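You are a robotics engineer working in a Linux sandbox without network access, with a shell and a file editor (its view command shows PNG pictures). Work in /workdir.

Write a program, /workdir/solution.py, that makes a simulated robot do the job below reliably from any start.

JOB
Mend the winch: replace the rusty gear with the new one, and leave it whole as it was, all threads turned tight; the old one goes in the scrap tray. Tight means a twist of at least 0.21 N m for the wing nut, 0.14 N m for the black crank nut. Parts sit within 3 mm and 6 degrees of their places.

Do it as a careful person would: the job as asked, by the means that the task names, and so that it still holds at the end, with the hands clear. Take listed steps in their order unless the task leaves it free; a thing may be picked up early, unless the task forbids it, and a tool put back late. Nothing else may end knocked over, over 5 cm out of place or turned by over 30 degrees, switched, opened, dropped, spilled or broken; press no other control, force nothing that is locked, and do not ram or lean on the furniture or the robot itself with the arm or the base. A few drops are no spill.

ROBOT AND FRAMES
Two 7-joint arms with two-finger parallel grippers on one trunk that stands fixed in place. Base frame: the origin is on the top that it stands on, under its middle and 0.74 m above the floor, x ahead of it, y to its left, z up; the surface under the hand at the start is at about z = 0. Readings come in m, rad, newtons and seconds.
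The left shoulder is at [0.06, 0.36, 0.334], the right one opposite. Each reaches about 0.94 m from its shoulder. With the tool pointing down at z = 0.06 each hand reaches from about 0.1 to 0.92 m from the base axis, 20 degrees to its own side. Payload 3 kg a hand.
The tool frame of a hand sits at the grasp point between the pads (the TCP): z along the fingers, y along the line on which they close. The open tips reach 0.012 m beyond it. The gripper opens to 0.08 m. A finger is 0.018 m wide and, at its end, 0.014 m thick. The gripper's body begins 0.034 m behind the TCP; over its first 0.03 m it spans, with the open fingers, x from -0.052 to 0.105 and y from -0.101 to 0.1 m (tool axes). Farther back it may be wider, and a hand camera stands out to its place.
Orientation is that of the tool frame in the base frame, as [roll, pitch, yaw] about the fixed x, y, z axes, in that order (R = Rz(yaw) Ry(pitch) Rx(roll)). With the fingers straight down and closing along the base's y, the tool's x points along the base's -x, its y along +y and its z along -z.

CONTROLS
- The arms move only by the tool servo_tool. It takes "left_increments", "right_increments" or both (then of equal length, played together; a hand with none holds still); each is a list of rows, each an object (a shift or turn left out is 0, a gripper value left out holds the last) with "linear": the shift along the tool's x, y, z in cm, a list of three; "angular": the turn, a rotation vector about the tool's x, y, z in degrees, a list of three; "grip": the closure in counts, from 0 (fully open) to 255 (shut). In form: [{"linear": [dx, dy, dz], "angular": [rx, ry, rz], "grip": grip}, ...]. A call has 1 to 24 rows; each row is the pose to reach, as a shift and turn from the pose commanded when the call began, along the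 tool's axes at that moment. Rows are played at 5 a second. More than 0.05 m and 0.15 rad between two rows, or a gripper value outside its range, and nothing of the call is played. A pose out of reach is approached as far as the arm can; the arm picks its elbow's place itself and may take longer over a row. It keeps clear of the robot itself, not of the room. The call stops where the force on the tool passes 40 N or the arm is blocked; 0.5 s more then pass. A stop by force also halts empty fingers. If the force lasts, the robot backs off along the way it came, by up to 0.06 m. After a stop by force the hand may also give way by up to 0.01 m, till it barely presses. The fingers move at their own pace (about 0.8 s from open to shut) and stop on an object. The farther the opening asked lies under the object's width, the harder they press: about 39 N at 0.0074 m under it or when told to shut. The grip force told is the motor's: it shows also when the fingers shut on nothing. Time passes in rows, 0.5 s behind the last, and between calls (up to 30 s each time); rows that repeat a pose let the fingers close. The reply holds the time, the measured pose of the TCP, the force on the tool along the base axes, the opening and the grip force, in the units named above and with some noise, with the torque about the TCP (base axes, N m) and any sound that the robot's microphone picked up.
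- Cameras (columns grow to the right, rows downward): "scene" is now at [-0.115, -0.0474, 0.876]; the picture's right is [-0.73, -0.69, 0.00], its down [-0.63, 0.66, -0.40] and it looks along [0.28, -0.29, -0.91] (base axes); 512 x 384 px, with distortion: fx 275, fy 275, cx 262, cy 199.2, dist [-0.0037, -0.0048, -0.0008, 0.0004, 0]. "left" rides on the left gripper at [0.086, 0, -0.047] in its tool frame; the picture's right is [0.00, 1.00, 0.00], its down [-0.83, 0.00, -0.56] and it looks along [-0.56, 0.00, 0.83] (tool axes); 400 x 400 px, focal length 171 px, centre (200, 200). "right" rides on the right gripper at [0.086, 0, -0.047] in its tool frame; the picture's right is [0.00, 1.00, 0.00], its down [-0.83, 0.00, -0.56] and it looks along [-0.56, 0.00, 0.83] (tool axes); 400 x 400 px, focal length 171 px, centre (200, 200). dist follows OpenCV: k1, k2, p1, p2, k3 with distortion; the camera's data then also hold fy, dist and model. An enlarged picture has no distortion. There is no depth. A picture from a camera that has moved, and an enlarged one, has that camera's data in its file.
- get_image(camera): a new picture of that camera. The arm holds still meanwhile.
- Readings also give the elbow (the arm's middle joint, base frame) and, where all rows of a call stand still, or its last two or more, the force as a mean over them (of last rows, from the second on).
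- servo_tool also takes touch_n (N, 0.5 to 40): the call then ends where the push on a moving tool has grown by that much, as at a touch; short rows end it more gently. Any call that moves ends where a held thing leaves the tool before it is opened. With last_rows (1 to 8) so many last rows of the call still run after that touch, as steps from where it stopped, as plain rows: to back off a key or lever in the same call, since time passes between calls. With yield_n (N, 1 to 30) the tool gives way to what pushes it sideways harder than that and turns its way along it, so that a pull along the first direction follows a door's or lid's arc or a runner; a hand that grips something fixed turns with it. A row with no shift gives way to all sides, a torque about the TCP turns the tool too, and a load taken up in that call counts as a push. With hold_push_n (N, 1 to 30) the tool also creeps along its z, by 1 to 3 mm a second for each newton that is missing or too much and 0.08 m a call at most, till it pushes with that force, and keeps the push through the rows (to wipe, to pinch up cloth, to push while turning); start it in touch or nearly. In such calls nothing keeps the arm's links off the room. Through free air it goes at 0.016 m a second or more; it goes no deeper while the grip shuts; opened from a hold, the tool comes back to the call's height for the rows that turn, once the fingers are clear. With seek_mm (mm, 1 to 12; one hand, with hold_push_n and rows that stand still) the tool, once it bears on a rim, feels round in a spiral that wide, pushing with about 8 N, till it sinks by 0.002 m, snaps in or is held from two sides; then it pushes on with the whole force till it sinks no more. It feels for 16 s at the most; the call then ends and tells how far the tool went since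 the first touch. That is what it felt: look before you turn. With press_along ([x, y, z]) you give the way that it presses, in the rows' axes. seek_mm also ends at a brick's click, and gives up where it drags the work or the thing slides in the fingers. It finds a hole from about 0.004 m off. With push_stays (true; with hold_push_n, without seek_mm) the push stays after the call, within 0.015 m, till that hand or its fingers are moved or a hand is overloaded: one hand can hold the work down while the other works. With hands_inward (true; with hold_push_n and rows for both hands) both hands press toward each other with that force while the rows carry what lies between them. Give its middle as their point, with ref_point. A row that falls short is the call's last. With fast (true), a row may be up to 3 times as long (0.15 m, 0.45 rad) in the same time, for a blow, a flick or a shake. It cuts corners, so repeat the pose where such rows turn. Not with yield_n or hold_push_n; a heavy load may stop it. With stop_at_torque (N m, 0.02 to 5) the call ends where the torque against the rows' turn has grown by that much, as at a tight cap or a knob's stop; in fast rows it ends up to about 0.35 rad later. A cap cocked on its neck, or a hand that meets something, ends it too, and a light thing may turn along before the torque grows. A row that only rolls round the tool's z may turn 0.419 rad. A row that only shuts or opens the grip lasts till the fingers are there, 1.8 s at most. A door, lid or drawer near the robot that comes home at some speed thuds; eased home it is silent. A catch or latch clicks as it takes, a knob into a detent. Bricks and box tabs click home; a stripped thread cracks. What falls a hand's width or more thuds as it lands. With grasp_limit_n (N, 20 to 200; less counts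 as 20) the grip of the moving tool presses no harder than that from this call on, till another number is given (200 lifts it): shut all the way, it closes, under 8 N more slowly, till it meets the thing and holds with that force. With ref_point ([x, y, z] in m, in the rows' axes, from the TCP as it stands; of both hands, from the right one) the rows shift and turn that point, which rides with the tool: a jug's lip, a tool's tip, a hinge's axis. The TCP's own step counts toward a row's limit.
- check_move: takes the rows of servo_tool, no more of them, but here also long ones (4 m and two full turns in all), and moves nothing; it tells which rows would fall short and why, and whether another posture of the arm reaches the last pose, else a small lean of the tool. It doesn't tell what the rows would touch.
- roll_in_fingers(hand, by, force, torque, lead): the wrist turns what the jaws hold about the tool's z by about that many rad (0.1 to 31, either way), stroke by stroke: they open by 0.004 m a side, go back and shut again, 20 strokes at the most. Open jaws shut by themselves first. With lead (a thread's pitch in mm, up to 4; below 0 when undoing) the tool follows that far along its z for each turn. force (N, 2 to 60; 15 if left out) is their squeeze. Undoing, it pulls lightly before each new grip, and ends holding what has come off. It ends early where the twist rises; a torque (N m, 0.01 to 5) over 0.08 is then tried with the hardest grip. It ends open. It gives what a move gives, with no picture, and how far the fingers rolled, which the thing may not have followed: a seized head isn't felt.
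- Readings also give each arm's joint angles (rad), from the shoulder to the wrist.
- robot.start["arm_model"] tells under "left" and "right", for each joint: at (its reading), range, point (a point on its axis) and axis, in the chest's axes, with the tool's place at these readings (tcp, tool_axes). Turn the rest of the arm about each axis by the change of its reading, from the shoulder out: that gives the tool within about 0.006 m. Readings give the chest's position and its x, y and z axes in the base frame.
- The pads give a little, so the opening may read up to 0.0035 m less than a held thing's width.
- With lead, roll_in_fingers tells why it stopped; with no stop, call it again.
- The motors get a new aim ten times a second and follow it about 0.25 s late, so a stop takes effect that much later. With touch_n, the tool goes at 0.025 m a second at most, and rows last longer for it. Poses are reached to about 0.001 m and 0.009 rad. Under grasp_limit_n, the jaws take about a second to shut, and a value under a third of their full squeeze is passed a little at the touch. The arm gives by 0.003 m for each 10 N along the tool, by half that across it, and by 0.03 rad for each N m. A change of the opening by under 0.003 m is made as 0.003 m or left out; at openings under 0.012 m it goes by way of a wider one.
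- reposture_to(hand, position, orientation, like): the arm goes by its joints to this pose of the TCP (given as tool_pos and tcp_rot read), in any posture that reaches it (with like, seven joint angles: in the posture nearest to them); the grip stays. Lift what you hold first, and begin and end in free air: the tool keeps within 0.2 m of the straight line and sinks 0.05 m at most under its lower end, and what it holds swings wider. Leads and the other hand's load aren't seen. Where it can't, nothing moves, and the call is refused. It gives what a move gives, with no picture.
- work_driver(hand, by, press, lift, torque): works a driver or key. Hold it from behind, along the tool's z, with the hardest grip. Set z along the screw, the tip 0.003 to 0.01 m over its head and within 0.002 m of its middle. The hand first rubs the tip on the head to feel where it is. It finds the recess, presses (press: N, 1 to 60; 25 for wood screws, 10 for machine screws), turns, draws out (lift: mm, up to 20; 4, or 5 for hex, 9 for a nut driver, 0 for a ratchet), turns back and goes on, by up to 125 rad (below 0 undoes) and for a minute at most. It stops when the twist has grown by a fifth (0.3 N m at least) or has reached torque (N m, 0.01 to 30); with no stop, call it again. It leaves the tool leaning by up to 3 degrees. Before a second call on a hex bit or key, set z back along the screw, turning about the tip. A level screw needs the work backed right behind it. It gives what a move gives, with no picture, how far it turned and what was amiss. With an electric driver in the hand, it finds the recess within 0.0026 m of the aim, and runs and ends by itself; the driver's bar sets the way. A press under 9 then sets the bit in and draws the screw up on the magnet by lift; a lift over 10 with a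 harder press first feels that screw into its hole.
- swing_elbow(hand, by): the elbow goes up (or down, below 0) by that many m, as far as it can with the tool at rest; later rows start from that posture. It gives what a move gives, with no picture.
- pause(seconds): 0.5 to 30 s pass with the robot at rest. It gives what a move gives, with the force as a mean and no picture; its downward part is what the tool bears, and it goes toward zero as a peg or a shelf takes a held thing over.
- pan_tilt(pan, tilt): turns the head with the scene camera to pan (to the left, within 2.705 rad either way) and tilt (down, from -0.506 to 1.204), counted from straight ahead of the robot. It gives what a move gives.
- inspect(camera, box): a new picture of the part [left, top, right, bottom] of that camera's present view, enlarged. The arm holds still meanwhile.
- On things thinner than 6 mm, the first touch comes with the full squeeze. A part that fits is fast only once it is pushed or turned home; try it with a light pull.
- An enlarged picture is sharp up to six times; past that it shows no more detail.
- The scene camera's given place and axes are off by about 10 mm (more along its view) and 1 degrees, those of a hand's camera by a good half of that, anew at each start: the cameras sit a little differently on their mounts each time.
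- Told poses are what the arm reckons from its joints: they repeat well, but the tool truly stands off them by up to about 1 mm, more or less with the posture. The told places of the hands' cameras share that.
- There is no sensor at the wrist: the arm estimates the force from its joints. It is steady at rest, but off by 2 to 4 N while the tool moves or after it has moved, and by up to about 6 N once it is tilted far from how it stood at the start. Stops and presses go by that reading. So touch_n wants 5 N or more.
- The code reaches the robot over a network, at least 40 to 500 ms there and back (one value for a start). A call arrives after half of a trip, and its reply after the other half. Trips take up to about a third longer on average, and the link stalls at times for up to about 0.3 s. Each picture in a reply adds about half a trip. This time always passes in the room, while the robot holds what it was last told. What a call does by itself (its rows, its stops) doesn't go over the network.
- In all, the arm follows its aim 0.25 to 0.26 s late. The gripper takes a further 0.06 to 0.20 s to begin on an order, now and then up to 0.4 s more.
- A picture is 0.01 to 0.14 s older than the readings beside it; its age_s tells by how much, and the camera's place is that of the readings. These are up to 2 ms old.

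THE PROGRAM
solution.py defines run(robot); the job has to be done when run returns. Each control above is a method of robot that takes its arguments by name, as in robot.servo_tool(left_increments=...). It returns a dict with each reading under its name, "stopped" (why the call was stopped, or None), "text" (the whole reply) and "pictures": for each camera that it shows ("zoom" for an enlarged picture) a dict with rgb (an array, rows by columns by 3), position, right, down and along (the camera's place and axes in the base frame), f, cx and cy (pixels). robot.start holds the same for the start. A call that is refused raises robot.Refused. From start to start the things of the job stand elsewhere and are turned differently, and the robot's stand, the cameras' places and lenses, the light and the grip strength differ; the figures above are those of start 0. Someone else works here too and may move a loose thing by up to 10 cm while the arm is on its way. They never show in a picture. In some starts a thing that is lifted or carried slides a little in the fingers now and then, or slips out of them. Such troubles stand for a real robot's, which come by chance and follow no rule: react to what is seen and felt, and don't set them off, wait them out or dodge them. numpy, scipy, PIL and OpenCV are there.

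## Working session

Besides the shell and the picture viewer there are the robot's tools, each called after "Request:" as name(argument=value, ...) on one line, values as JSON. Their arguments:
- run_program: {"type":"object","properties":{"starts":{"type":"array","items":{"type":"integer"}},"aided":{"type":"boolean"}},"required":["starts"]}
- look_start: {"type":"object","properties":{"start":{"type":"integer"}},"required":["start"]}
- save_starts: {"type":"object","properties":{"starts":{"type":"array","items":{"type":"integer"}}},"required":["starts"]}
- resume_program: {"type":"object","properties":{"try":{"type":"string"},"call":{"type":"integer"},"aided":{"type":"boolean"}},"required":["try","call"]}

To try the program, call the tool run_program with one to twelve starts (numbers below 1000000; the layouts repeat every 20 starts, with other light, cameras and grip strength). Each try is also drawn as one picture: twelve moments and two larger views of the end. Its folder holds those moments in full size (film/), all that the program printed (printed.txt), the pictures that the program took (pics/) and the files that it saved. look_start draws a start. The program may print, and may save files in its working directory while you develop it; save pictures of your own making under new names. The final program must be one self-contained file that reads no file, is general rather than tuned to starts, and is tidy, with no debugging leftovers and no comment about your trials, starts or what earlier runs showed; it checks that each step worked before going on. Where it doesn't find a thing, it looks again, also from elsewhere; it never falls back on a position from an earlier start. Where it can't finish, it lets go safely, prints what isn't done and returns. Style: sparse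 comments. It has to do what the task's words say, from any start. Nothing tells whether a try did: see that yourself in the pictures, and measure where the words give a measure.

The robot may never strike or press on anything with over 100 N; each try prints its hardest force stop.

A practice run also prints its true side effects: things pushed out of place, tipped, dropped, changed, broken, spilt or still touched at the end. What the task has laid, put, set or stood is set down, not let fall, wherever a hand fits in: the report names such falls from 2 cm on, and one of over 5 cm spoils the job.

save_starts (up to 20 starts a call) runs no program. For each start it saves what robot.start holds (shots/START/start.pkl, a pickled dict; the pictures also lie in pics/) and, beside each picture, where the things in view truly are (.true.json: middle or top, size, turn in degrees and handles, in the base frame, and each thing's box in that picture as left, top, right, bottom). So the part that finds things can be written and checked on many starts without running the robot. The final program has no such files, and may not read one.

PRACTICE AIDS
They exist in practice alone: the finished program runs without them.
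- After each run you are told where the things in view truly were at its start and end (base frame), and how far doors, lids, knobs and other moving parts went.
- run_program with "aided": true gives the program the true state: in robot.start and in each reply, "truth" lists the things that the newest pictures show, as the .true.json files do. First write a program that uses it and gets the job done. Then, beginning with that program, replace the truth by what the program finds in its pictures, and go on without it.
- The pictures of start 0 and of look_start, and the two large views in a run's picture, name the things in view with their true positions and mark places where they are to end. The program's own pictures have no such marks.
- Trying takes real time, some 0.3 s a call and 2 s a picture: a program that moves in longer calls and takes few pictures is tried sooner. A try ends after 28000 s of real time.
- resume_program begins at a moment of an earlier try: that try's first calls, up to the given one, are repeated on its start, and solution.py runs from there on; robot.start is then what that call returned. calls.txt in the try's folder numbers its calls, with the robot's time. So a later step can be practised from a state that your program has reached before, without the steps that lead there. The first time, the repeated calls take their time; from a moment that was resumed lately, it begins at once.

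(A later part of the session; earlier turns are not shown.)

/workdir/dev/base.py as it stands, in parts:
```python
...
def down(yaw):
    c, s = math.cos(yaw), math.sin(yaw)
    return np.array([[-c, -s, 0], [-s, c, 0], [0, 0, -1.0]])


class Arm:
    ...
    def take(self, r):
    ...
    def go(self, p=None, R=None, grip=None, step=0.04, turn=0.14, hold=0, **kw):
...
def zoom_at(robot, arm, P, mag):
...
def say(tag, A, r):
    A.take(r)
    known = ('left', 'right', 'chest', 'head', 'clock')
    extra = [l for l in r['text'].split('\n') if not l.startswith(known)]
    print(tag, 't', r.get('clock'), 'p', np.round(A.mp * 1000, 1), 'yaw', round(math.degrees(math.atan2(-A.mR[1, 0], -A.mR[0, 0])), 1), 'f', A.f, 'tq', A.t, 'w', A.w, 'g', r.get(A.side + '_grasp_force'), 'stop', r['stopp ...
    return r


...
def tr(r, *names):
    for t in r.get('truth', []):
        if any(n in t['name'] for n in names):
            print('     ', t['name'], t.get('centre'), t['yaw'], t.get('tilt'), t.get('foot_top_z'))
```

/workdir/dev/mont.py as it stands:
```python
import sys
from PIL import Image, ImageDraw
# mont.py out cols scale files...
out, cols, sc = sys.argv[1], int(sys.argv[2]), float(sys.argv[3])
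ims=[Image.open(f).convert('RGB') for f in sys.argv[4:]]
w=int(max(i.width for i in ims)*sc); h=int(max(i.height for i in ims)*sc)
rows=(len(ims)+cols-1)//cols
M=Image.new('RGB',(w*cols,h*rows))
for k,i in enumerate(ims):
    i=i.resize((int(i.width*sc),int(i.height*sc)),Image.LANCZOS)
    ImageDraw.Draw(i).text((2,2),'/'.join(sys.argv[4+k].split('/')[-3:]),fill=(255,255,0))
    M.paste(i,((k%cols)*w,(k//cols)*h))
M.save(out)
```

```bash
cd /workdir/runs/005_start5; ls -la --time-style=full-iso . pics | head -40; ls -la --time-style=full-iso /workdir/solution.py; cat calls.txt; cd pics; python3 /workdir/dev/mont.py /tmp/a.png 3 1.5 $(ls *zoom.png | head -9)
```

```text
.:
total 916
drwxr-xr-x 4 agent agent   4096 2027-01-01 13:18:07.217169823 +0000 .
drwxr-xr-x 6 agent agent   4096 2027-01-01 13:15:08.533163292 +0000 ..
-rw-r--r-- 1 agent agent    282 1970-01-01 00:00:00.000000000 +0000 calls.txt
drwxr-xr-x 2 agent agent   4096 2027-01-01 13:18:07.209169823 +0000 film
-rw-r--r-- 1 agent agent 906353 1970-01-01 00:00:00.000000000 +0000 film.png
drwxr-xr-x 2 agent agent   4096 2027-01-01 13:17:55.167815803 +0000 pics
-rw-r--r-- 1 agent agent   1645 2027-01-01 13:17:55.169169383 +0000 printed.txt
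-rw-r--r-- 1 agent agent   4096 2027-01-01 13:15:08.542065994 +0000 solution.py

pics:
total 2160
drwxr-xr-x 2 agent agent   4096 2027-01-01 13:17:55.167815803 +0000 .
drwxr-xr-x 4 agent agent   4096 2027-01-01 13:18:07.217169823 +0000 ..
-rw-r--r-- 1 agent agent    190 1970-01-01 00:00:00.000000000 +0000 000_left.json
-rw-r--r-- 1 agent agent 264064 1970-01-01 00:00:00.000000000 +0000 000_left.png
-rw-r--r-- 1 agent agent    196 1970-01-01 00:00:00.000000000 +0000 000_right.json
-rw-r--r-- 1 agent agent 229518 1970-01-01 00:00:00.000000000 +0000 000_right.png
-rw-r--r-- 1 agent agent    280 1970-01-01 00:00:00.000000000 +0000 000_scene.json
-rw-r--r-- 1 agent agent 246882 1970-01-01 00:00:00.000000000 +0000 000_scene.png
-rw-r--r-- 1 agent agent    196 1970-01-01 00:00:00.000000000 +0000 005_zoom.json
-rw-r--r-- 1 agent agent 241048 1970-01-01 00:00:00.000000000 +0000 005_zoom.png
-rw-r--r-- 1 agent agent    199 1970-01-01 00:00:00.000000000 +0000 007_zoom.json
-rw-r--r-- 1 agent agent 237494 1970-01-01 00:00:00.000000000 +0000 007_zoom.png
-rw-r--r-- 1 agent agent    196 1970-01-01 00:00:00.000000000 +0000 010_zoom.json
-rw-r--r-- 1 agent agent 230343 1970-01-01 00:00:00.000000000 +0000 010_zoom.png
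-rw-r--r-- 1 agent agent    199 1970-01-01 00:00:00.000000000 +0000 013_zoom.json
-rw-r--r-- 1 agent agent 229548 1970-01-01 00:00:00.000000000 +0000 013_zoom.png
-rw-r--r-- 1 agent agent    199 1970-01-01 00:00:00.000000000 +0000 016_zoom.json
-rw-r--r-- 1 agent agent 231623 1970-01-01 00:00:00.000000000 +0000 016_zoom.png
-rw-r--r-- 1 agent agent    198 1970-01-01 00:00:00.000000000 +0000 018_zoom.json
-rw-r--r-- 1 agent agent 235383 1970-01-01 00:00:00.000000000 +0000 018_zoom.png
-rw-r--r-- 1 agent agent 4096 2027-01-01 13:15:02.496840675 +0000 /workdir/solution.py
1 2.7 s servo_tool
2 5.5 s servo_tool
3 6.9 s servo_tool
4 7.2 s inspect
5 9.1 s servo_tool
6 9.4 s inspect
7 71.8 s roll_in_fingers
8 71.9 s inspect
9 133.9 s roll_in_fingers
10 134.0 s inspect
11 193.7 s roll_in_fingers
12 193.9 s inspect
13 195.1 s servo_tool
14 195.3 s inspect
```

View /tmp/a.png

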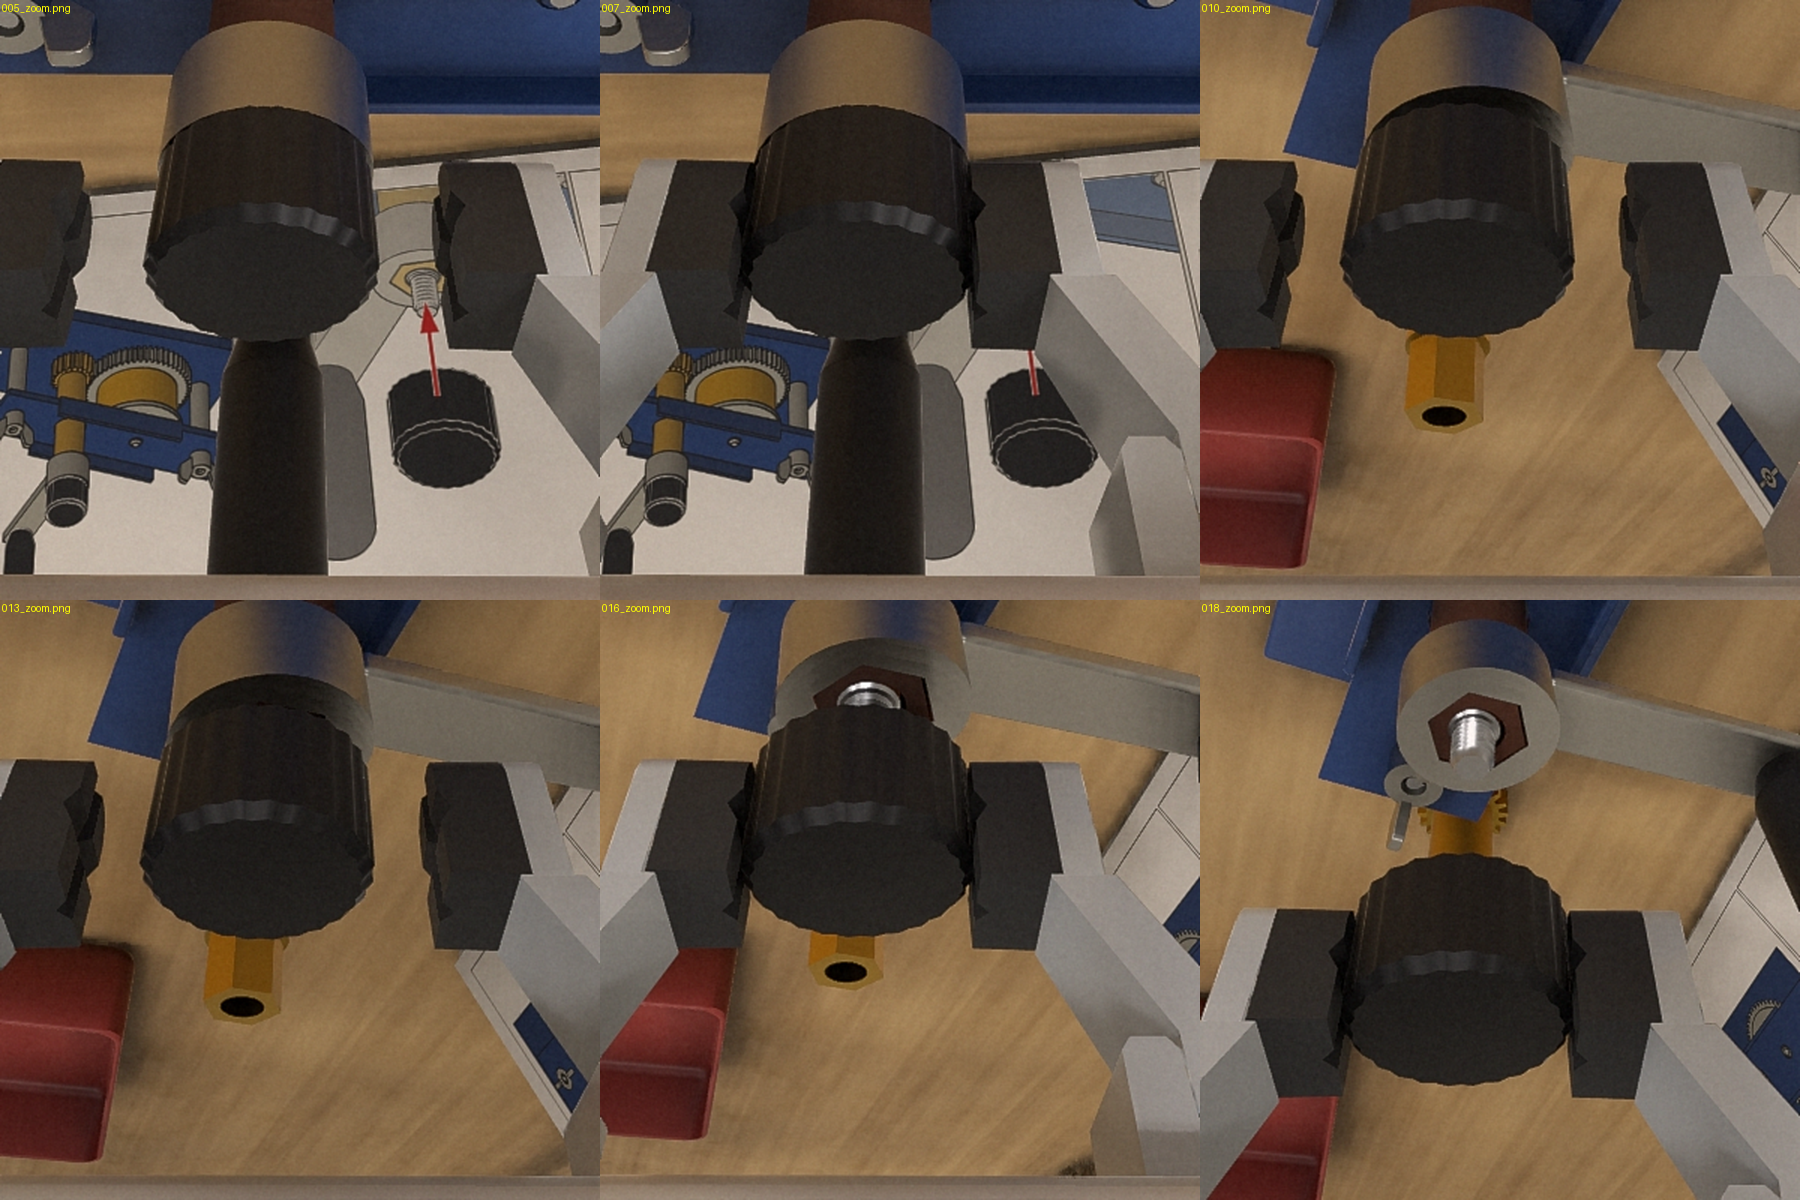

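```bash
cd /workdir; cat >> dev/base.py <<'EOF'


def cnt(w):
    return int(round(np.clip(255 * (1 - w / 0.08), 0, 255)))


def roll(A, ang, step=0.4, dz=0.0, **kw):
    n = max(1, math.ceil(abs(ang) / step))
    rows = [dict(angular=[0, 0, math.degrees(ang) * k / n]) for k in range(1, n + 1)]
    if dz:
        for k, row in enumerate(rows):
            row['linear'] = [0, 0, -dz * 100 * (k + 1) / n]
    r = A.take(A.robot.servo_tool(**{A.side + '_increments': rows}, **kw))
    if r['stopped']:
        A.p, A.R = A.mp.copy(), A.mR.copy()
    else:
        A.R = A.R @ Rot.from_rotvec([0, 0, ang]).as_matrix()
        A.p = A.p + [0, 0, dz]
    return r


def jaw(A, g, **kw):
    return A.take(A.robot.servo_tool(**{A.side + '_increments': [dict(grip=g)]}, **kw))
EOF
cat dev/base.py > solution.py; cat >> solution.py <<'EOF'

def run(robot):
    A = Arm(robot, 'right')
    w = np.array([0.337, 0.196, 0.0])
    yaw = math.radians(-95)
    ex = np.array([math.cos(yaw), math.sin(yaw), 0])
    Z = np.array([0, 0, 1.0])
    nut = np.array([0.3345, 0.167, 0])
    y0 = yaw + math.pi / 2
    spot = np.array([0.2, 0.05, 0])
    A.go(nut + 0.16 * Z, down(y0))
    A.go(spot + 0.16 * Z)
    A.go(spot + 0.025 * Z)
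    say('set', A, A.go(spot + 0.005 * Z, step=0.004, touch_n=6))
    say('open', A, jaw(A, 100))
    A.go(spot + 0.05 * Z)
    tr(zoom_at(robot, A, spot, 3), 'black')
    A.go(spot + 0.16 * Z)
    A.go(nut + 0.16 * Z)
    say('down', A, A.go(nut + 0.100 * Z, step=0.02))
    say('grip', A, jaw(A, 255))
    tr(zoom_at(robot, A, A.mp, 3), 'crank')
    say('up', A, A.go(nut + 0.125 * Z, step=0.005))
    tr(zoom_at(robot, A, A.mp, 2), 'crank', 'rusty')
    A.go(nut + 0.16 * Z)
    spot = np.array([0.2, -0.02, 0])
    A.go(spot + 0.16 * Z)
    A.go(spot + 0.03 * Z)
    say('set', A, A.go(spot + 0.005 * Z, step=0.004, touch_n=6))
    tr(zoom_at(robot, A, A.mp, 2), 'crank')
    say('open', A, jaw(A, 100))
    tr(zoom_at(robot, A, A.mp, 2), 'crank')
    A.go(spot + 0.06 * Z)
    A.go(R=down(y0 + 1.57))
    tr(zoom_at(robot, A, spot + [0.04, 0, 0.01], 2.5), 'crank')
    A.go(spot + 0.16 * Z, down(y0))
    wn = w - 0.076 * ex
    A.go(wn + 0.16 * Z)
    A.go(wn + 0.08 * Z, step=0.02, grip=cnt(0.046))
    tr(zoom_at(robot, A, A.mp, 3), 'wing')
    say('grip', A, jaw(A, 255))
    tr(zoom_at(robot, A, A.mp, 3), 'wing')
    for k in range(10):
        say('loosen', A, roll(A, -0.05))
    tr(zoom_at(robot, A, A.mp, 3), 'wing', 'frame')
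    say('loosen', A, roll(A, -math.pi + 0.5))
    tr(zoom_at(robot, A, A.mp, 3), 'wing', 'frame')
EOF
```

```text
(no output)
```

Request:
resume_program(try="runs/005_start5", call=14, aided=true)

```text
start 5: the program ran to its end; ended at 246 s after 44 calls; force stops 0; side effects: winch wing is still touched; pressed on wallx+ with the arm or base; picture: runs/006_start5/film.png
truly, at the start (base frame, m): winch frame middle [0.337, 0.196, 0.055], turned -95.0 degrees; new gear middle [0.358, 0.058, 0.044], turned 88.0 degrees; winch cover plate middle [0.337, 0.196, 0.06], turned -95.0 degrees; winch crank middle [0.37, 0.164, 0.106], turned -95.0 degrees; wing nut middle [0.343, 0.272, 0.067], turned -95.0 degrees; wing nut middle [0.331, 0.12, 0.067], turned -95.0 degrees; black crank nut middle [0.334, 0.167, 0.108], turned -95.0 degrees; rusty gear middle [0.335, 0.167, 0.056], turned -95.0 degrees; winch scrap top [0.291, -0.176, 0.004], turned -85.0 degrees; leaflet middle [0.557, 0.156, 0.133], turned -86.0 degrees; oil can middle [0.63, 0.58, 0.093], turned -75.0 degrees; wire brush middle [0.62, -0.32, 0.02], turned -98.0 degrees
truly, at the end (base frame, m): winch frame middle [0.337, 0.196, 0.055], turned -95.0 degrees; new gear middle [0.358, 0.058, 0.044], turned 88.0 degrees; winch cover plate middle [0.337, 0.196, 0.06], turned -95.0 degrees; winch crank middle [0.235, -0.023, 0.024], turned -93.0 degrees; wing nut middle [0.343, 0.271, 0.068], turned -51.0 degrees; wing nut middle [0.331, 0.12, 0.067], turned -94.0 degrees; black crank nut middle [0.156, 0.166, 0.008], turned 45.0 degrees; rusty gear middle [0.334, 0.167, 0.056], turned -94.0 degrees; winch scrap top [0.291, -0.176, 0.004], turned -85.0 degrees; leaflet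 middle [0.557, 0.156, 0.133], turned -86.0 degrees; oil can middle [0.63, 0.58, 0.093], turned -75.0 degrees
 0 [0.058, 0.077]
      wing nut [0.331, 0.12, 0.067] -95.0 0 [0.058, 0.077]
loosen t 236.5 p [343.7 272.   79.7] yaw -115.3 f [-0.3 -0.9 -0.5] tq [ 0.26 -0.2  -0.28] w 0.013 g 39.8 stop None ['hardest press of base, trunk or arm so far: 164 N', 'stops so far: 1']
loosen t 237.3 p [343.7 272.2  79.7] yaw -112.5 f [-0.9  0.1 -0.3] tq [-0.04 -0.18 -0.29] w 0.013 g 40.1 stop None ['hardest press of base, trunk or arm so far: 164 N', 'stops so far: 1']
loosen t 238.1 p [343.7 272.2  79.5] yaw -109.7 f [ 0.2 -0.7 -0.9] tq [ 0.06 -0.26 -0.1 ] w 0.013 g 39.9 stop None ['hardest press of base, trunk or arm so far: 164 N', 'stops so far: 1']
loosen t 238.9 p [344.9 272.2  81. ] yaw -106.7 f [ 0.3 -1.   1.4] tq [ 0.38 -0.15 -0.24] w 0.0026 g 40.3 stop None ['hardest press of base, trunk or arm so far: 164 N', 'stops so far: 1']
loosen t 239.8 p [344.9 272.2  81. ] yaw -104.2 f [3.3 0.  0.2] tq [ 0.09 -0.07 -0.44] w 0.0026 g 40.2 stop None ['hardest press of base, trunk or arm so far: 164 N', 'stops so far: 1']
loosen t 240.6 p [344.9 272.2  81. ] yaw -101.4 f [ 3.  -3.2  1.1] tq [ 0.28 -0.1  -0.29] w 0.0026 g 39.8 stop None ['hardest press of base, trunk or arm so far: 164 N', 'stops so far: 1']
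loosen t 241.4 p [344.8 272.2  81. ] yaw -98.5 f [ 2.8 -3.8  3.4] tq [ 0.43 -0.01 -0.15] w 0.0026 g 40.1 stop None ['hardest press of base, trunk or arm so far: 164 N', 'stops so far: 1']
loosen t 242.2 p [344.8 272.2  80.9] yaw -95.6 f [ 3.3 -0.7  2.4] tq [-0.16 -0.39 -0.26] w 0.0026 g 40.2 stop None ['hardest press of base, trunk or arm so far: 164 N', 'stops so far: 1']
loosen t 243.0 p [344.7 272.2  80.9] yaw -92.6 f [ 2.7 -2.3  2.5] tq [ 0.   -0.19 -0.27] w 0.0026 g 39.9 stop None ['hardest press of base, trunk or arm so far: 164 N', 'stops so far: 1']
loosen t 243.9 p [344.6 272.2  80.9] yaw -89.6 f [ 3.4 -1.3  3.5] tq [-0.35  0.01 -0.13] w 0.0026 g 40.3 stop None ['hardest press of base, trunk or arm so far: 164 N', 'stops so far: 1']
      winch frame [0.338, 0.196, 0.055] -95.0 0 [0.0, 0.11]
      wing nut [0.344, 0.271, 0.068] -90.0 0 [0.058, 0.077]
      wing nut [0.331, 0.12, 0.067] -95.0 0 [0.058, 0.077]
loosen t 245.6 p [342.2 272.1  81. ] yaw -51.1 f [1.1 0.1 3.5] tq [ 0.1   0.04 -0.15] w 0.0026 g 39.7 stop None ['hardest press of base, trunk or arm so far: 164 N', 'stops so far: 1']
      winch frame [0.337, 0.196, 0.055] -95.0 0 [0.0, 0.11]
      wing nut [0.343, 0.271, 0.068] -51.0 0 [0.058, 0.077]
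      wing nut [0.331, 0.12, 0.067] -94.0 0 [0.058, 0.077]
```

```bash
cd /workdir/runs/006_start5; cut -c1-260 printed.txt | head -40; cat calls.txt | tr '\n' ';'; cd pics; python3 /workdir/dev/mont.py /tmp/a.png 4 1.2 $(ls *zoom.png | tail -12)
```

```text
set t 201.6 p [156.6 165.6  14.2] yaw -45.8 f [-0.1 -0.9  0.3] tq [-0.03 -0.12 -0.12] w 0.0292 g 39.0 stop stopped in row 4 (right hand): the force on the tool changed by as much as was asked; the commanded pose now lies on the row's line, as far along as the 
open t 202.6 p [156.6 165.6  14.2] yaw -45.8 f [-0.2 -0.7 -0.4] tq [-0.03 -0.11 -0.12] w 0.0482 g 0.1 stop None []
      black crank nut [0.156, 0.166, 0.008] 45.0 0 [0.0, 0.016]
down t 208.7 p [334.1 168.   99.8] yaw -45.7 f [ 1.5 -0.3 -1.1] tq [-0.06 -0.06  0.14] w 0.0482 g 0.0 stop None []
grip t 210.5 p [334.1 167.9  99.9] yaw -45.7 f [ 1.7 -0.6 -1. ] tq [-0.07 -0.02  0.14] w 0.0319 g 40.1 stop None []
      winch crank [0.37, 0.164, 0.105] -94.0 4 [0.078, 0.133]
      black crank nut [0.156, 0.166, 0.008] 45.0 0 [0.0, 0.016]
up t 212.3 p [334.2 167.4 125.3] yaw -45.7 f [ 0.6 -1.8 -2.9] tq [ 0.27 -0.12 -0.13] w 0.0319 g 39.2 stop None []
      winch crank [0.37, 0.164, 0.131] -94.0 4 [0.103, 0.158]
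      black crank nut [0.156, 0.166, 0.008] 45.0 0 [0.0, 0.016]
      rusty gear [0.334, 0.167, 0.056] -94.0 0 [0.012, 0.099]
set t 218.5 p [199.6 -19.9  17.3] yaw -45.6 f [ 0.6 -0.6  1.2] tq [ 0.06 -0.26 -0.06] w 0.0317 g 39.4 stop stopped in row 6 (right hand): the force on the tool changed by as much as was asked; the commanded pose now lies on the row's line, as far along as the 
      winch crank [0.235, -0.023, 0.025] -93.0 1 [0.0, 0.049]
      black crank nut [0.156, 0.166, 0.008] 45.0 0 [0.0, 0.016]
open t 219.7 p [199.9 -19.9  16.4] yaw -45.6 f [-0.5 -0.4  0.6] tq [-0.04 -0.15  0.02] w 0.0487 g 0.1 stop None []
      winch crank [0.235, -0.023, 0.024] -93.0 0 [0.0, 0.048]
      black crank nut [0.156, 0.166, 0.008] 45.0 0 [0.0, 0.016]
      winch crank [0.235, -0.023, 0.024] -93.0 0 [0.0, 0.048]
      black crank nut [0.156, 0.166, 0.008] 45.0 0 [0.0, 0.016]
      wing nut [0.343, 0.272, 0.067] -95.0 0 [0.058, 0.077]
      wing nut [0.331, 0.12, 0.067] -95.0 0 [0.058, 0.077]
grip t 235.5 p [343.6 272.   79.8] yaw -117.8 f [-0.7 -2.2 -0.2] tq [ 0.34 -0.03 -0.04] w 0.0128 g 40.2 stop None ['hardest press of base, trunk or arm so far: 164 N', 'stops so far: 1']
      wing nut [0.343, 0.272, 0.068] -95.0 0 [0.058, 0.077]
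      wing nut [0.331, 0.12, 0.067] -95.0 0 [0.058, 0.077]
loosen t 236.5 p [343.7 272.   79.7] yaw -115.3 f [-0.3 -0.9 -0.5] tq [ 0.26 -0.2  -0.28] w 0.013 g 39.8 stop None ['hardest press of base, trunk or arm so far: 164 N', 'stops so far: 1']
loosen t 237.3 p [343.7 272.2  79.7] yaw -112.5 f [-0.9  0.1 -0.3] tq [-0.04 -0.18 -0.29] w 0.013 g 40.1 stop None ['hardest press of base, trunk or arm so far: 164 N', 'stops so far: 1']
loosen t 238.1 p [343.7 272.2  79.5] yaw -109.7 f [ 0.2 -0.7 -0.9] tq [ 0.06 -0.26 -0.1 ] w 0.013 g 39.9 stop None ['hardest press of base, trunk or arm so far: 164 N', 'stops so far: 1']
loosen t 238.9 p [344.9 272.2  81. ] yaw -106.7 f [ 0.3 -1.   1.4] tq [ 0.38 -0.15 -0.24] w 0.0026 g 40.3 stop None ['hardest press of base, trunk or arm so far: 164 N', 'stops so far: 1']
loosen t 239.8 p [344.9 272.2  81. ] yaw -104.2 f [3.3 0.  0.2] tq [ 0.09 -0.07 -0.44] w 0.0026 g 40.2 stop None ['hardest press of base, trunk or arm so far: 164 N', 'stops so far: 1']
loosen t 240.6 p [344.9 272.2  81. ] yaw -101.4 f [ 3.  -3.2  1.1] tq [ 0.28 -0.1  -0.29] w 0.0026 g 39.8 stop None ['hardest press of base, trunk or arm so far: 164 N', 'stops so far: 1']
loosen t 241.4 p [344.8 272.2  81. ] yaw -98.5 f [ 2.8 -3.8  3.4] tq [ 0.43 -0.01 -0.15] w 0.0026 g 40.1 stop None ['hardest press of base, trunk or arm so far: 164 N', 'stops so far: 1']
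loosen t 242.2 p [344.8 272.2  80.9] yaw -95.6 f [ 3.3 -0.7  2.4] tq [-0.16 -0.39 -0.26] w 0.0026 g 40.2 stop None ['hardest press of base, trunk or arm so far: 164 N', 'stops so far: 1']
loosen t 243.0 p [344.7 272.2  80.9] yaw -92.6 f [ 2.7 -2.3  2.5] tq [ 0.   -0.19 -0.27] w 0.0026 g 39.9 stop None ['hardest press of base, trunk or arm so far: 164 N', 'stops so far: 1']
loosen t 243.9 p [344.6 272.2  80.9] yaw -89.6 f [ 3.4 -1.3  3.5] tq [-0.35  0.01 -0.13] w 0.0026 g 40.3 stop None ['hardest press of base, trunk or arm so far: 164 N', 'stops so far: 1']
      winch frame [0.338, 0.196, 0.055] -95.0 0 [0.0, 0.11]
      wing nut [0.344, 0.271, 0.068] -90.0 0 [0.058, 0.077]
      wing nut [0.331, 0.12, 0.067] -95.0 0 [0.058, 0.077]
loosen t 245.6 p [342.2 272.1  81. ] yaw -51.1 f [1.1 0.1 3.5] tq [ 0.1   0.04 -0.15] w 0.0026 g 39.7 stop None ['hardest press of base, trunk or arm so far: 164 N', 'stops so far: 1']
      winch frame [0.337, 0.196, 0.055] -95.0 0 [0.0, 0.11]
      wing nut [0.343, 0.271, 0.068] -51.0 0 [0.058, 0.077]
1 2.7 s servo_tool;2 5.5 s servo_tool;3 6.9 s servo_tool;4 7.2 s inspect;5 9.1 s servo_tool;6 9.4 s inspect;7 71.8 s roll_in_fingers;8 71.9 s inspect;9 133.9 s roll_in_fingers;10 134.0 s inspect;11 193.7 s roll_in_fingers;12 193.9 s inspect;13 195.1 s servo_tool;14 195.3 s inspect;15 197.1 s servo_tool;16 198.7 s servo_tool;17 200.1 s servo_tool;18 201.6 s servo_tool;19 202.6 s servo_tool;20 204.0 s servo_tool;21 204.2 s inspect;22 205.6 s servo_tool;23 207.5 s servo_tool;24 208.7 s servo_tool;25 210.5 s servo_tool;26 210.6 s inspect;27 212.3 s servo_tool;28 212.4 s inspect;29 213.4 s servo_tool;30 215.3 s servo_tool;31 216.7 s servo_tool;32 218.5 s servo_tool;33 218.6 s inspect;34 219.7 s servo_tool;35 219.8 s inspect;36 220.9 s servo_tool;37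 222.2 s servo_tool;38 222.3 s inspect;39 225.4 s servo_tool;40 228.7 s servo_tool;41 233.3 s servo_tool;42 234.1 s servo_tool;43 234.2 s inspect;44 235.5 s servo_tool;45 235.6 s inspect;46 236.5 s servo_tool;47 237.3 s servo_tool;48 238.1 s servo_tool;49 238.9 s servo_tool;50 239.8 s servo_tool;51 240.6 s servo_tool;52 241.4 s servo_tool;53 242.2 s servo_tool;54 243.0 s servo_tool;55 243.9 s servo_tool;56 244.0 s inspect;57 245.6 s servo_tool;58 245.7 s inspect;
```

View /workdir/runs/006_start5/film.png

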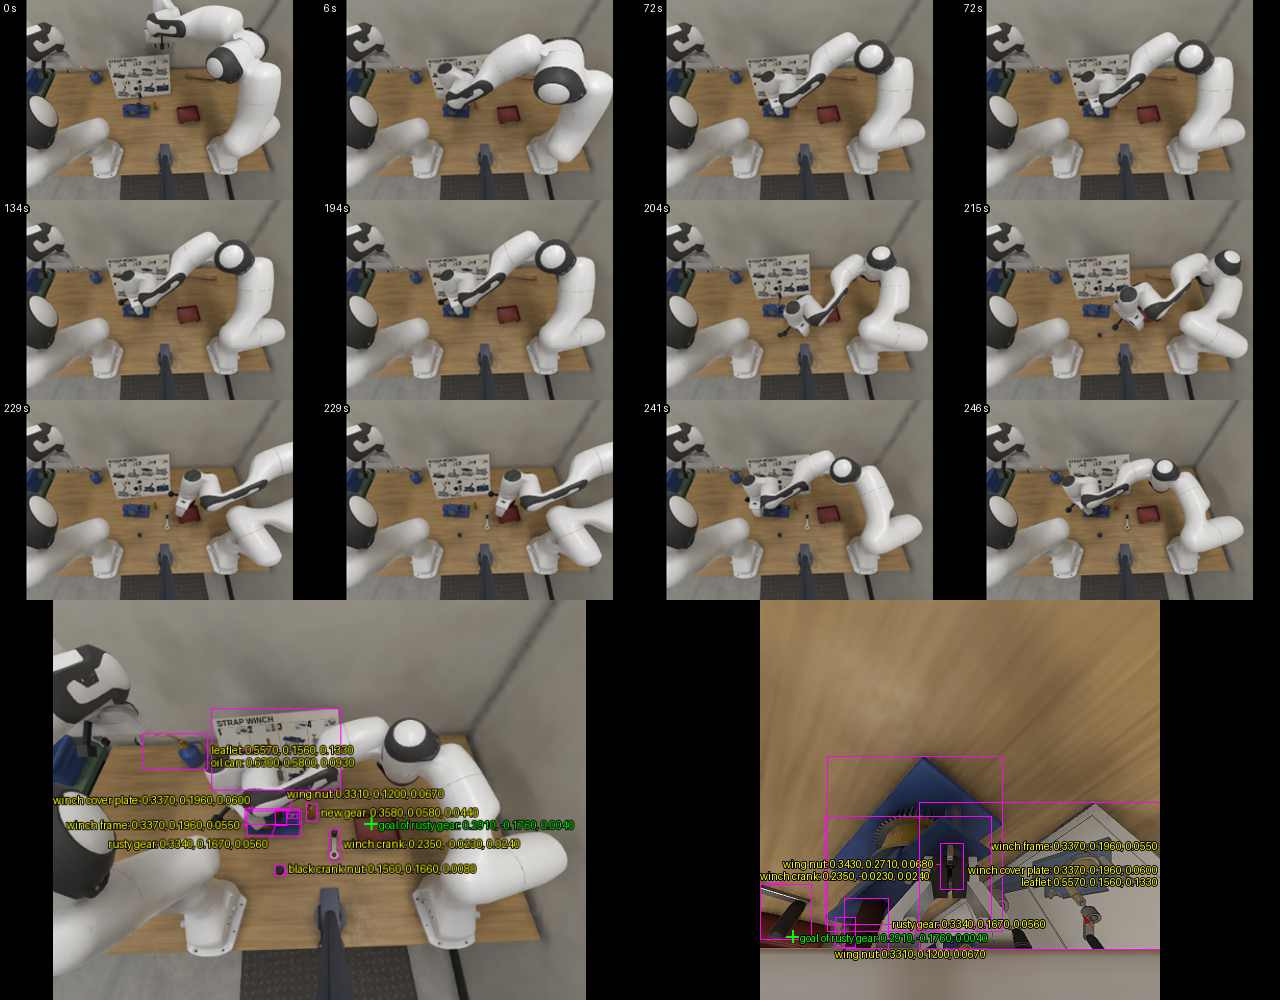

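View /tmp/a.png

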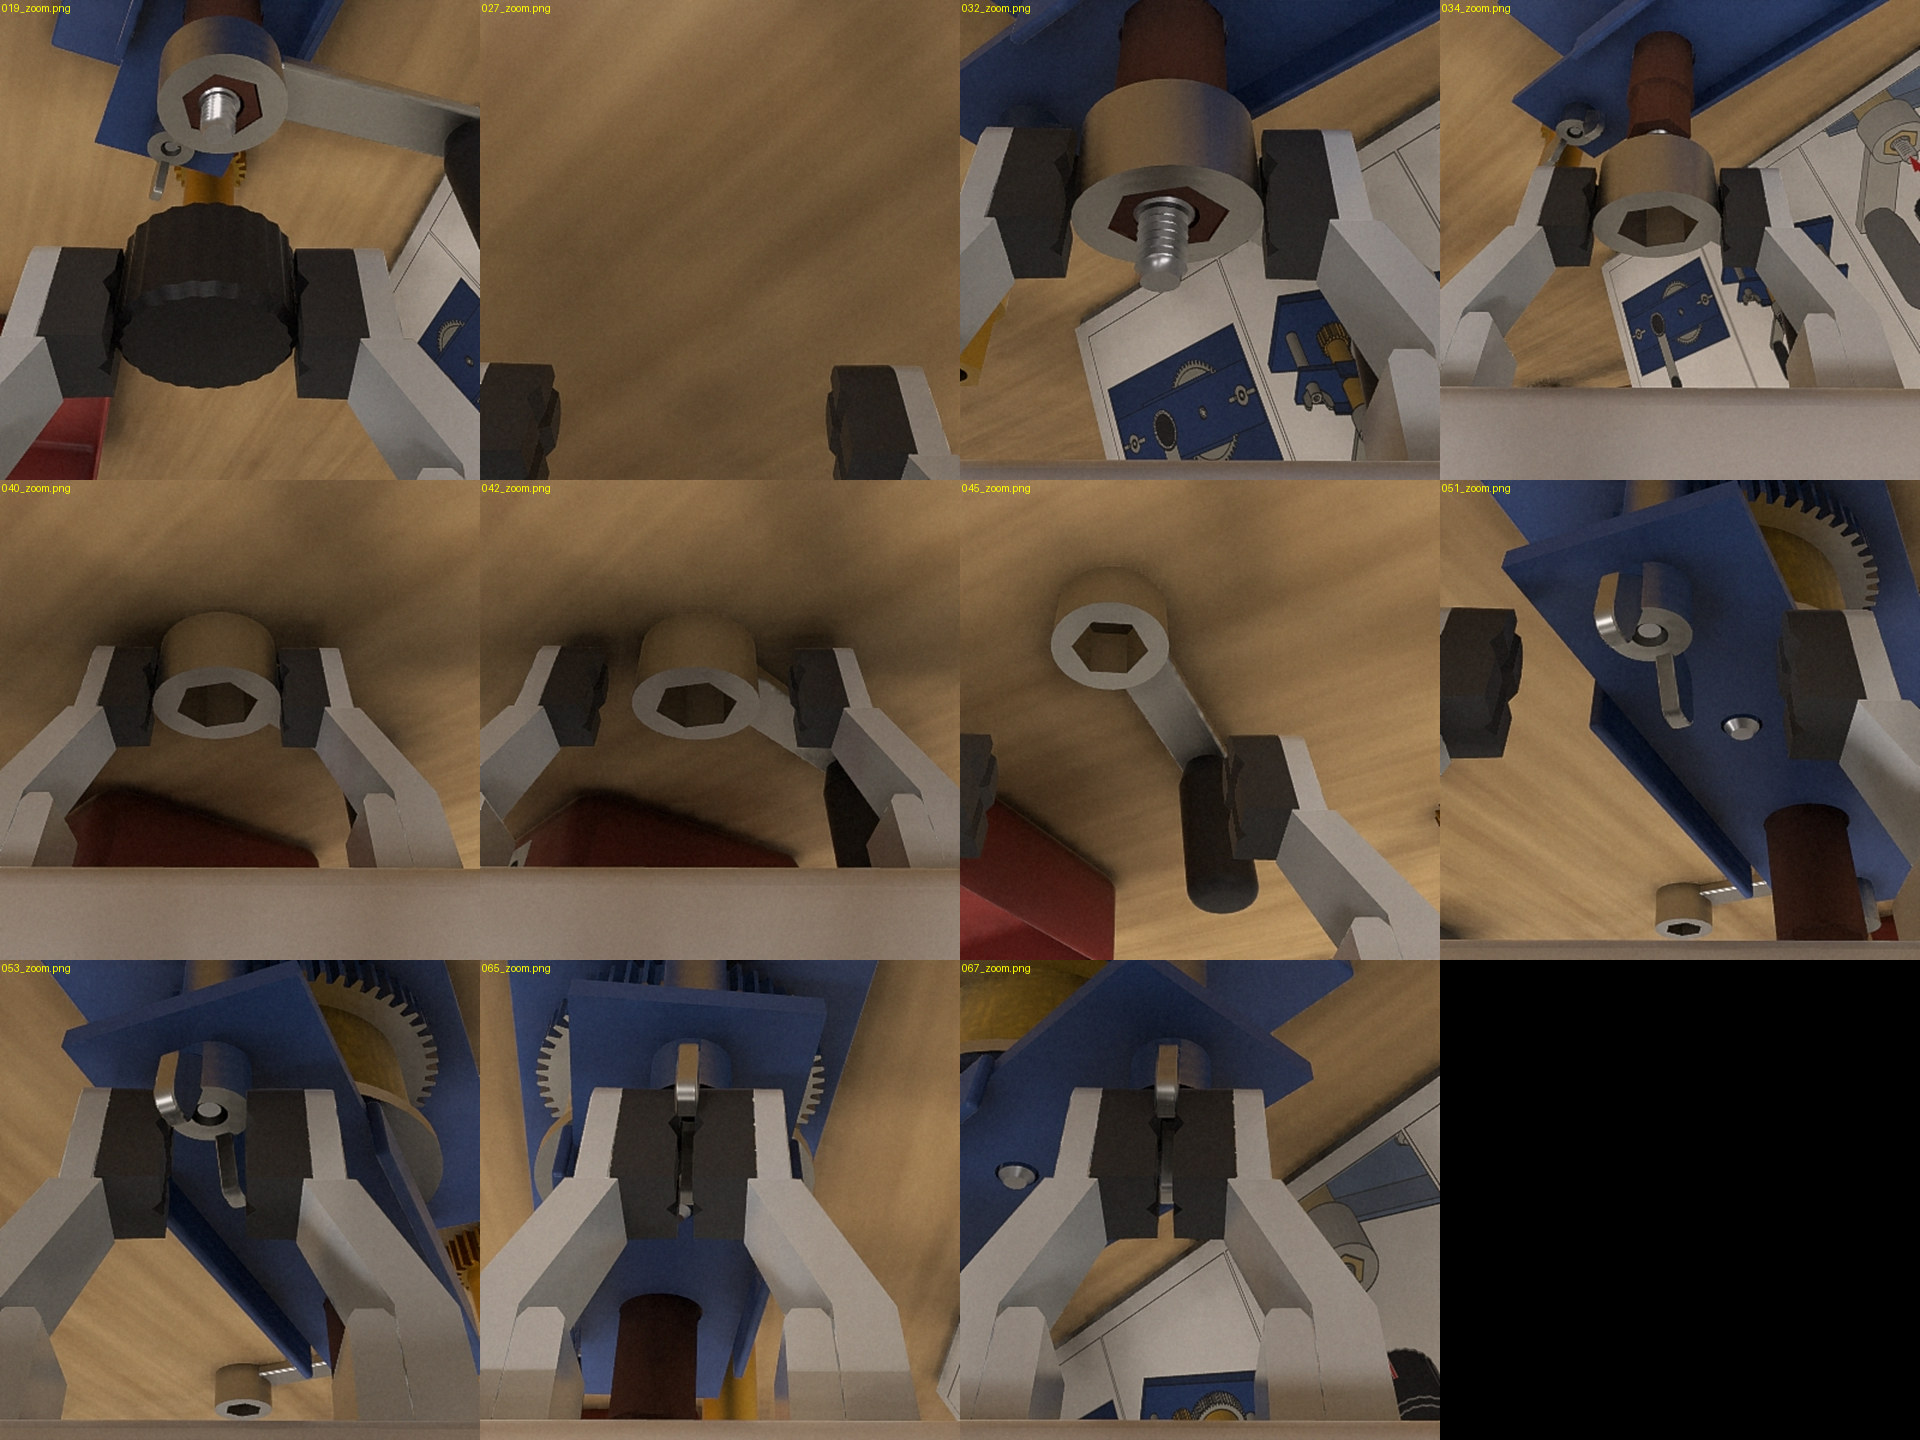

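```bash
cd /workdir; cat > dev/base.py <<'EOF'
import math
import numpy as np
import cv2
from scipy.spatial.transform import Rotation as Rot
np.set_printoptions(precision=3, suppress=True, linewidth=200)
Z = np.array([0, 0, 1.0])
PI = math.pi


def wrap(a, period=2 * PI):
    return (a + period / 2) % period - period / 2


def down(yaw):
    c, s = math.cos(yaw), math.sin(yaw)
    return np.array([[-c, -s, 0], [-s, c, 0], [0, 0, -1.0]])


def cnt(w):
    return int(round(np.clip(255 * (1 - w / 0.08), 0, 255)))


class Arm:
    def __init__(self, robot, side):
        self.robot, self.side = robot, side
        self.sign = 1 if side == 'right' else -1
        self.sh = np.array([0.06, -0.36 * self.sign])
        self.take(robot.start if side + '_tool_pos' in robot.start else robot.pause(seconds=0.5))
        self.sync()

    def az(self, p):
        return math.atan2(p[1] - self.sh[1], p[0] - self.sh[0])

    def mid(self, p):
        return self.az(p) + self.sign * PI / 4

    def take(self, r):
        s = self.side
        self.last = r
        if s + '_tool_pos' in r:
            self.mp = np.array(r[s + '_tool_pos'], float)
            self.mR = Rot.from_euler('xyz', r[s + '_tcp_rot']).as_matrix()
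            self.f = np.array(r[s + '_ft_force'], float)
            self.t = np.array(r[s + '_wrist_torque'], float)
            self.w = r[s + '_width']
            self.q = np.array(r[s + '_joint angles'])
            g = self.az(self.mp) - self.sign * self.q[6]
            self.myaw = g + wrap(math.atan2(-self.mR[1, 0], -self.mR[0, 0]) - g)
        return r

    def sync(self):
        self.p, self.yaw, self.R = self.mp.copy(), self.myaw, self.mR.copy()

    def play(self, poses, **kw):
        """poses: (p, yaw, grip)"""
        rows = []
        for p, yaw, g in poses:
            Rn = down(yaw)
            rv = Rot.from_matrix((self.R @ Rot.from_rotvec([0, 0, self.yaw - yaw]).as_matrix()).T @ Rn).as_rotvec()
            if abs(self.yaw - yaw) < 3:
                rv = Rot.from_matrix(self.R.T @ Rn).as_rotvec()
            else:
                rv = np.array([0, 0, self.yaw - yaw])
            row = dict(linear=[float(v) for v in self.R.T @ (p - self.p) * 100], angular=[float(v) for v in np.degrees(rv)])
            if g is not None:
                row['grip'] = g
            rows.append(row)
        r = self.take(self.robot.servo_tool(**{self.side + '_increments': rows}, **kw))
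        if r['stopped']:
            self.sync()
        else:
            self.p, self.yaw = np.array(poses[-1][0]), poses[-1][1]
            self.R = down(self.yaw)
        return r

    def go(self, p=None, yaw=None, grip=None, step=0.04, turn=0.14, hold=0, **kw):
        p = self.p if p is None else np.array(p, float)
        yaw = self.yaw if yaw is None else yaw
        n = max(1, math.ceil(np.linalg.norm(p - self.p) / step), math.ceil(abs(yaw - self.yaw) / turn))
        poses = [(self.p + (p - self.p) * k / n, self.yaw + (yaw - self.yaw) * k / n, grip) for k in range(1, n + 1)]
        poses += [poses[-1]] * hold
        for i in range(0, len(poses), 20):
            r = self.play(poses[i:i + 20], **kw)
            if r['stopped']:
                return r
        return r

    def settle(self, p=None, yaw=None):
        p = self.p.copy() if p is None else p
        yaw = self.yaw if yaw is None else yaw
        self.sync()
        return self.go(p, yaw)

    def jaw(self, g, **kw):
        return self.take(self.robot.servo_tool(**{self.side + '_increments': [dict(grip=g)]}, **kw))

    def rest(self, s=0.5):
        return self.take(self.robot.pause(seconds=s))

    def zoom(self, P, mag):
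        Rc = self.mR @ np.array([[0, 1, 0], [-0.8277, 0, -0.5612], [-0.5612, 0, 0.8277]]).T
        c = Rc.T @ (np.array(P) - self.mp - self.mR @ np.array([0.086, 0, -0.047]))
        u, v = 200 + 170.7 * c[0] / c[2], 200 + 170.7 * c[1] / c[2]
        h = 200 / mag
        u, v = np.clip(u, h, 400 - h), np.clip(v, h, 400 - h)
        return self.robot.inspect(camera=self.side, box=[int(u - h), int(v - h), int(u + h), int(v + h)])

    def say(self, tag, r=None):
        r = r or self.last
        known = ('left', 'right', 'chest', 'head', 'clock', 'stopped')
        extra = [l for l in r['text'].split('\n') if not l.startswith(known)]
        print(tag, 't', r.get('clock'), 'p', np.round(self.mp * 1000, 1), 'e', np.round((self.mp - self.p) * 1000, 1), 'yaw %.1f e %.2f' % (math.degrees(self.myaw), math.degrees(self.myaw - self.yaw)),
              'f', self.f, 'tq', self.t, 'w', self.w, 'q3 %.2f q7 %.2f' % (self.q[2], self.q[6]), (r['stopped'] or '')[:200], extra or '')
        return r


def tr(r, *names):
    print('     ', '; '.join('%s %s %s %s %s' % (t['name'], t.get('centre'), t['yaw'], t.get('tilt'), t.get('foot_top_z')) for t in r.get('truth', []) if any(n in t['name'] for n in names)))
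EOF
cat dev/base.py > solution.py; cat >> solution.py <<'EOF'

def run(robot):
    A = Arm(robot, 'right')
    w = np.array([0.337, 0.196, 0.0])
    yaw = math.radians(-95)
    ex = np.array([math.cos(yaw), math.sin(yaw), 0])
    nut = np.array([0.3345, 0.167, 0])
    y0 = yaw + math.pi / 2
    A.go([0.4, -0.05, 0.32], 0)
    m = A.mid(nut)
    lo, hi = m - 2.1, m + 2.1
    A.go(nut + 0.17 * Z, m, grip=cnt(0.04))
    A.say('elbow', A.take(robot.swing_elbow(hand='right', by=0.2)))
    A.go(nut + 0.17 * Z, lo)
    A.say('down', A.go(nut + 0.1135 * Z, step=0.02))
    A.say('settle', A.settle())
    A.say('rest', A.rest(1))
    A.say('grip', A.jaw(255))
    A.say('rest', A.rest(1))
    for k in range(12):
        A.say('loosen', A.go(yaw=A.yaw + 0.03, hold=3))
    for k in range(12):
        A.say('turn', A.go(yaw=hi, turn=0.41))
        z = A.p[2]
        A.say('pull', A.go(A.p + 0.0035 * Z))
        if A.mp[2] > A.p[2] - 0.0008:
            break
        A.go(A.p - (0.0035 - 0.00083) * Z)
        A.jaw(cnt(0.037))
        A.go(yaw=lo, turn=0.41)
        A.say('grip', A.jaw(255))
    tr(A.zoom(A.mp, 3), 'black', 'frame', 'crank')
EOF
```

```text
(no output)
```

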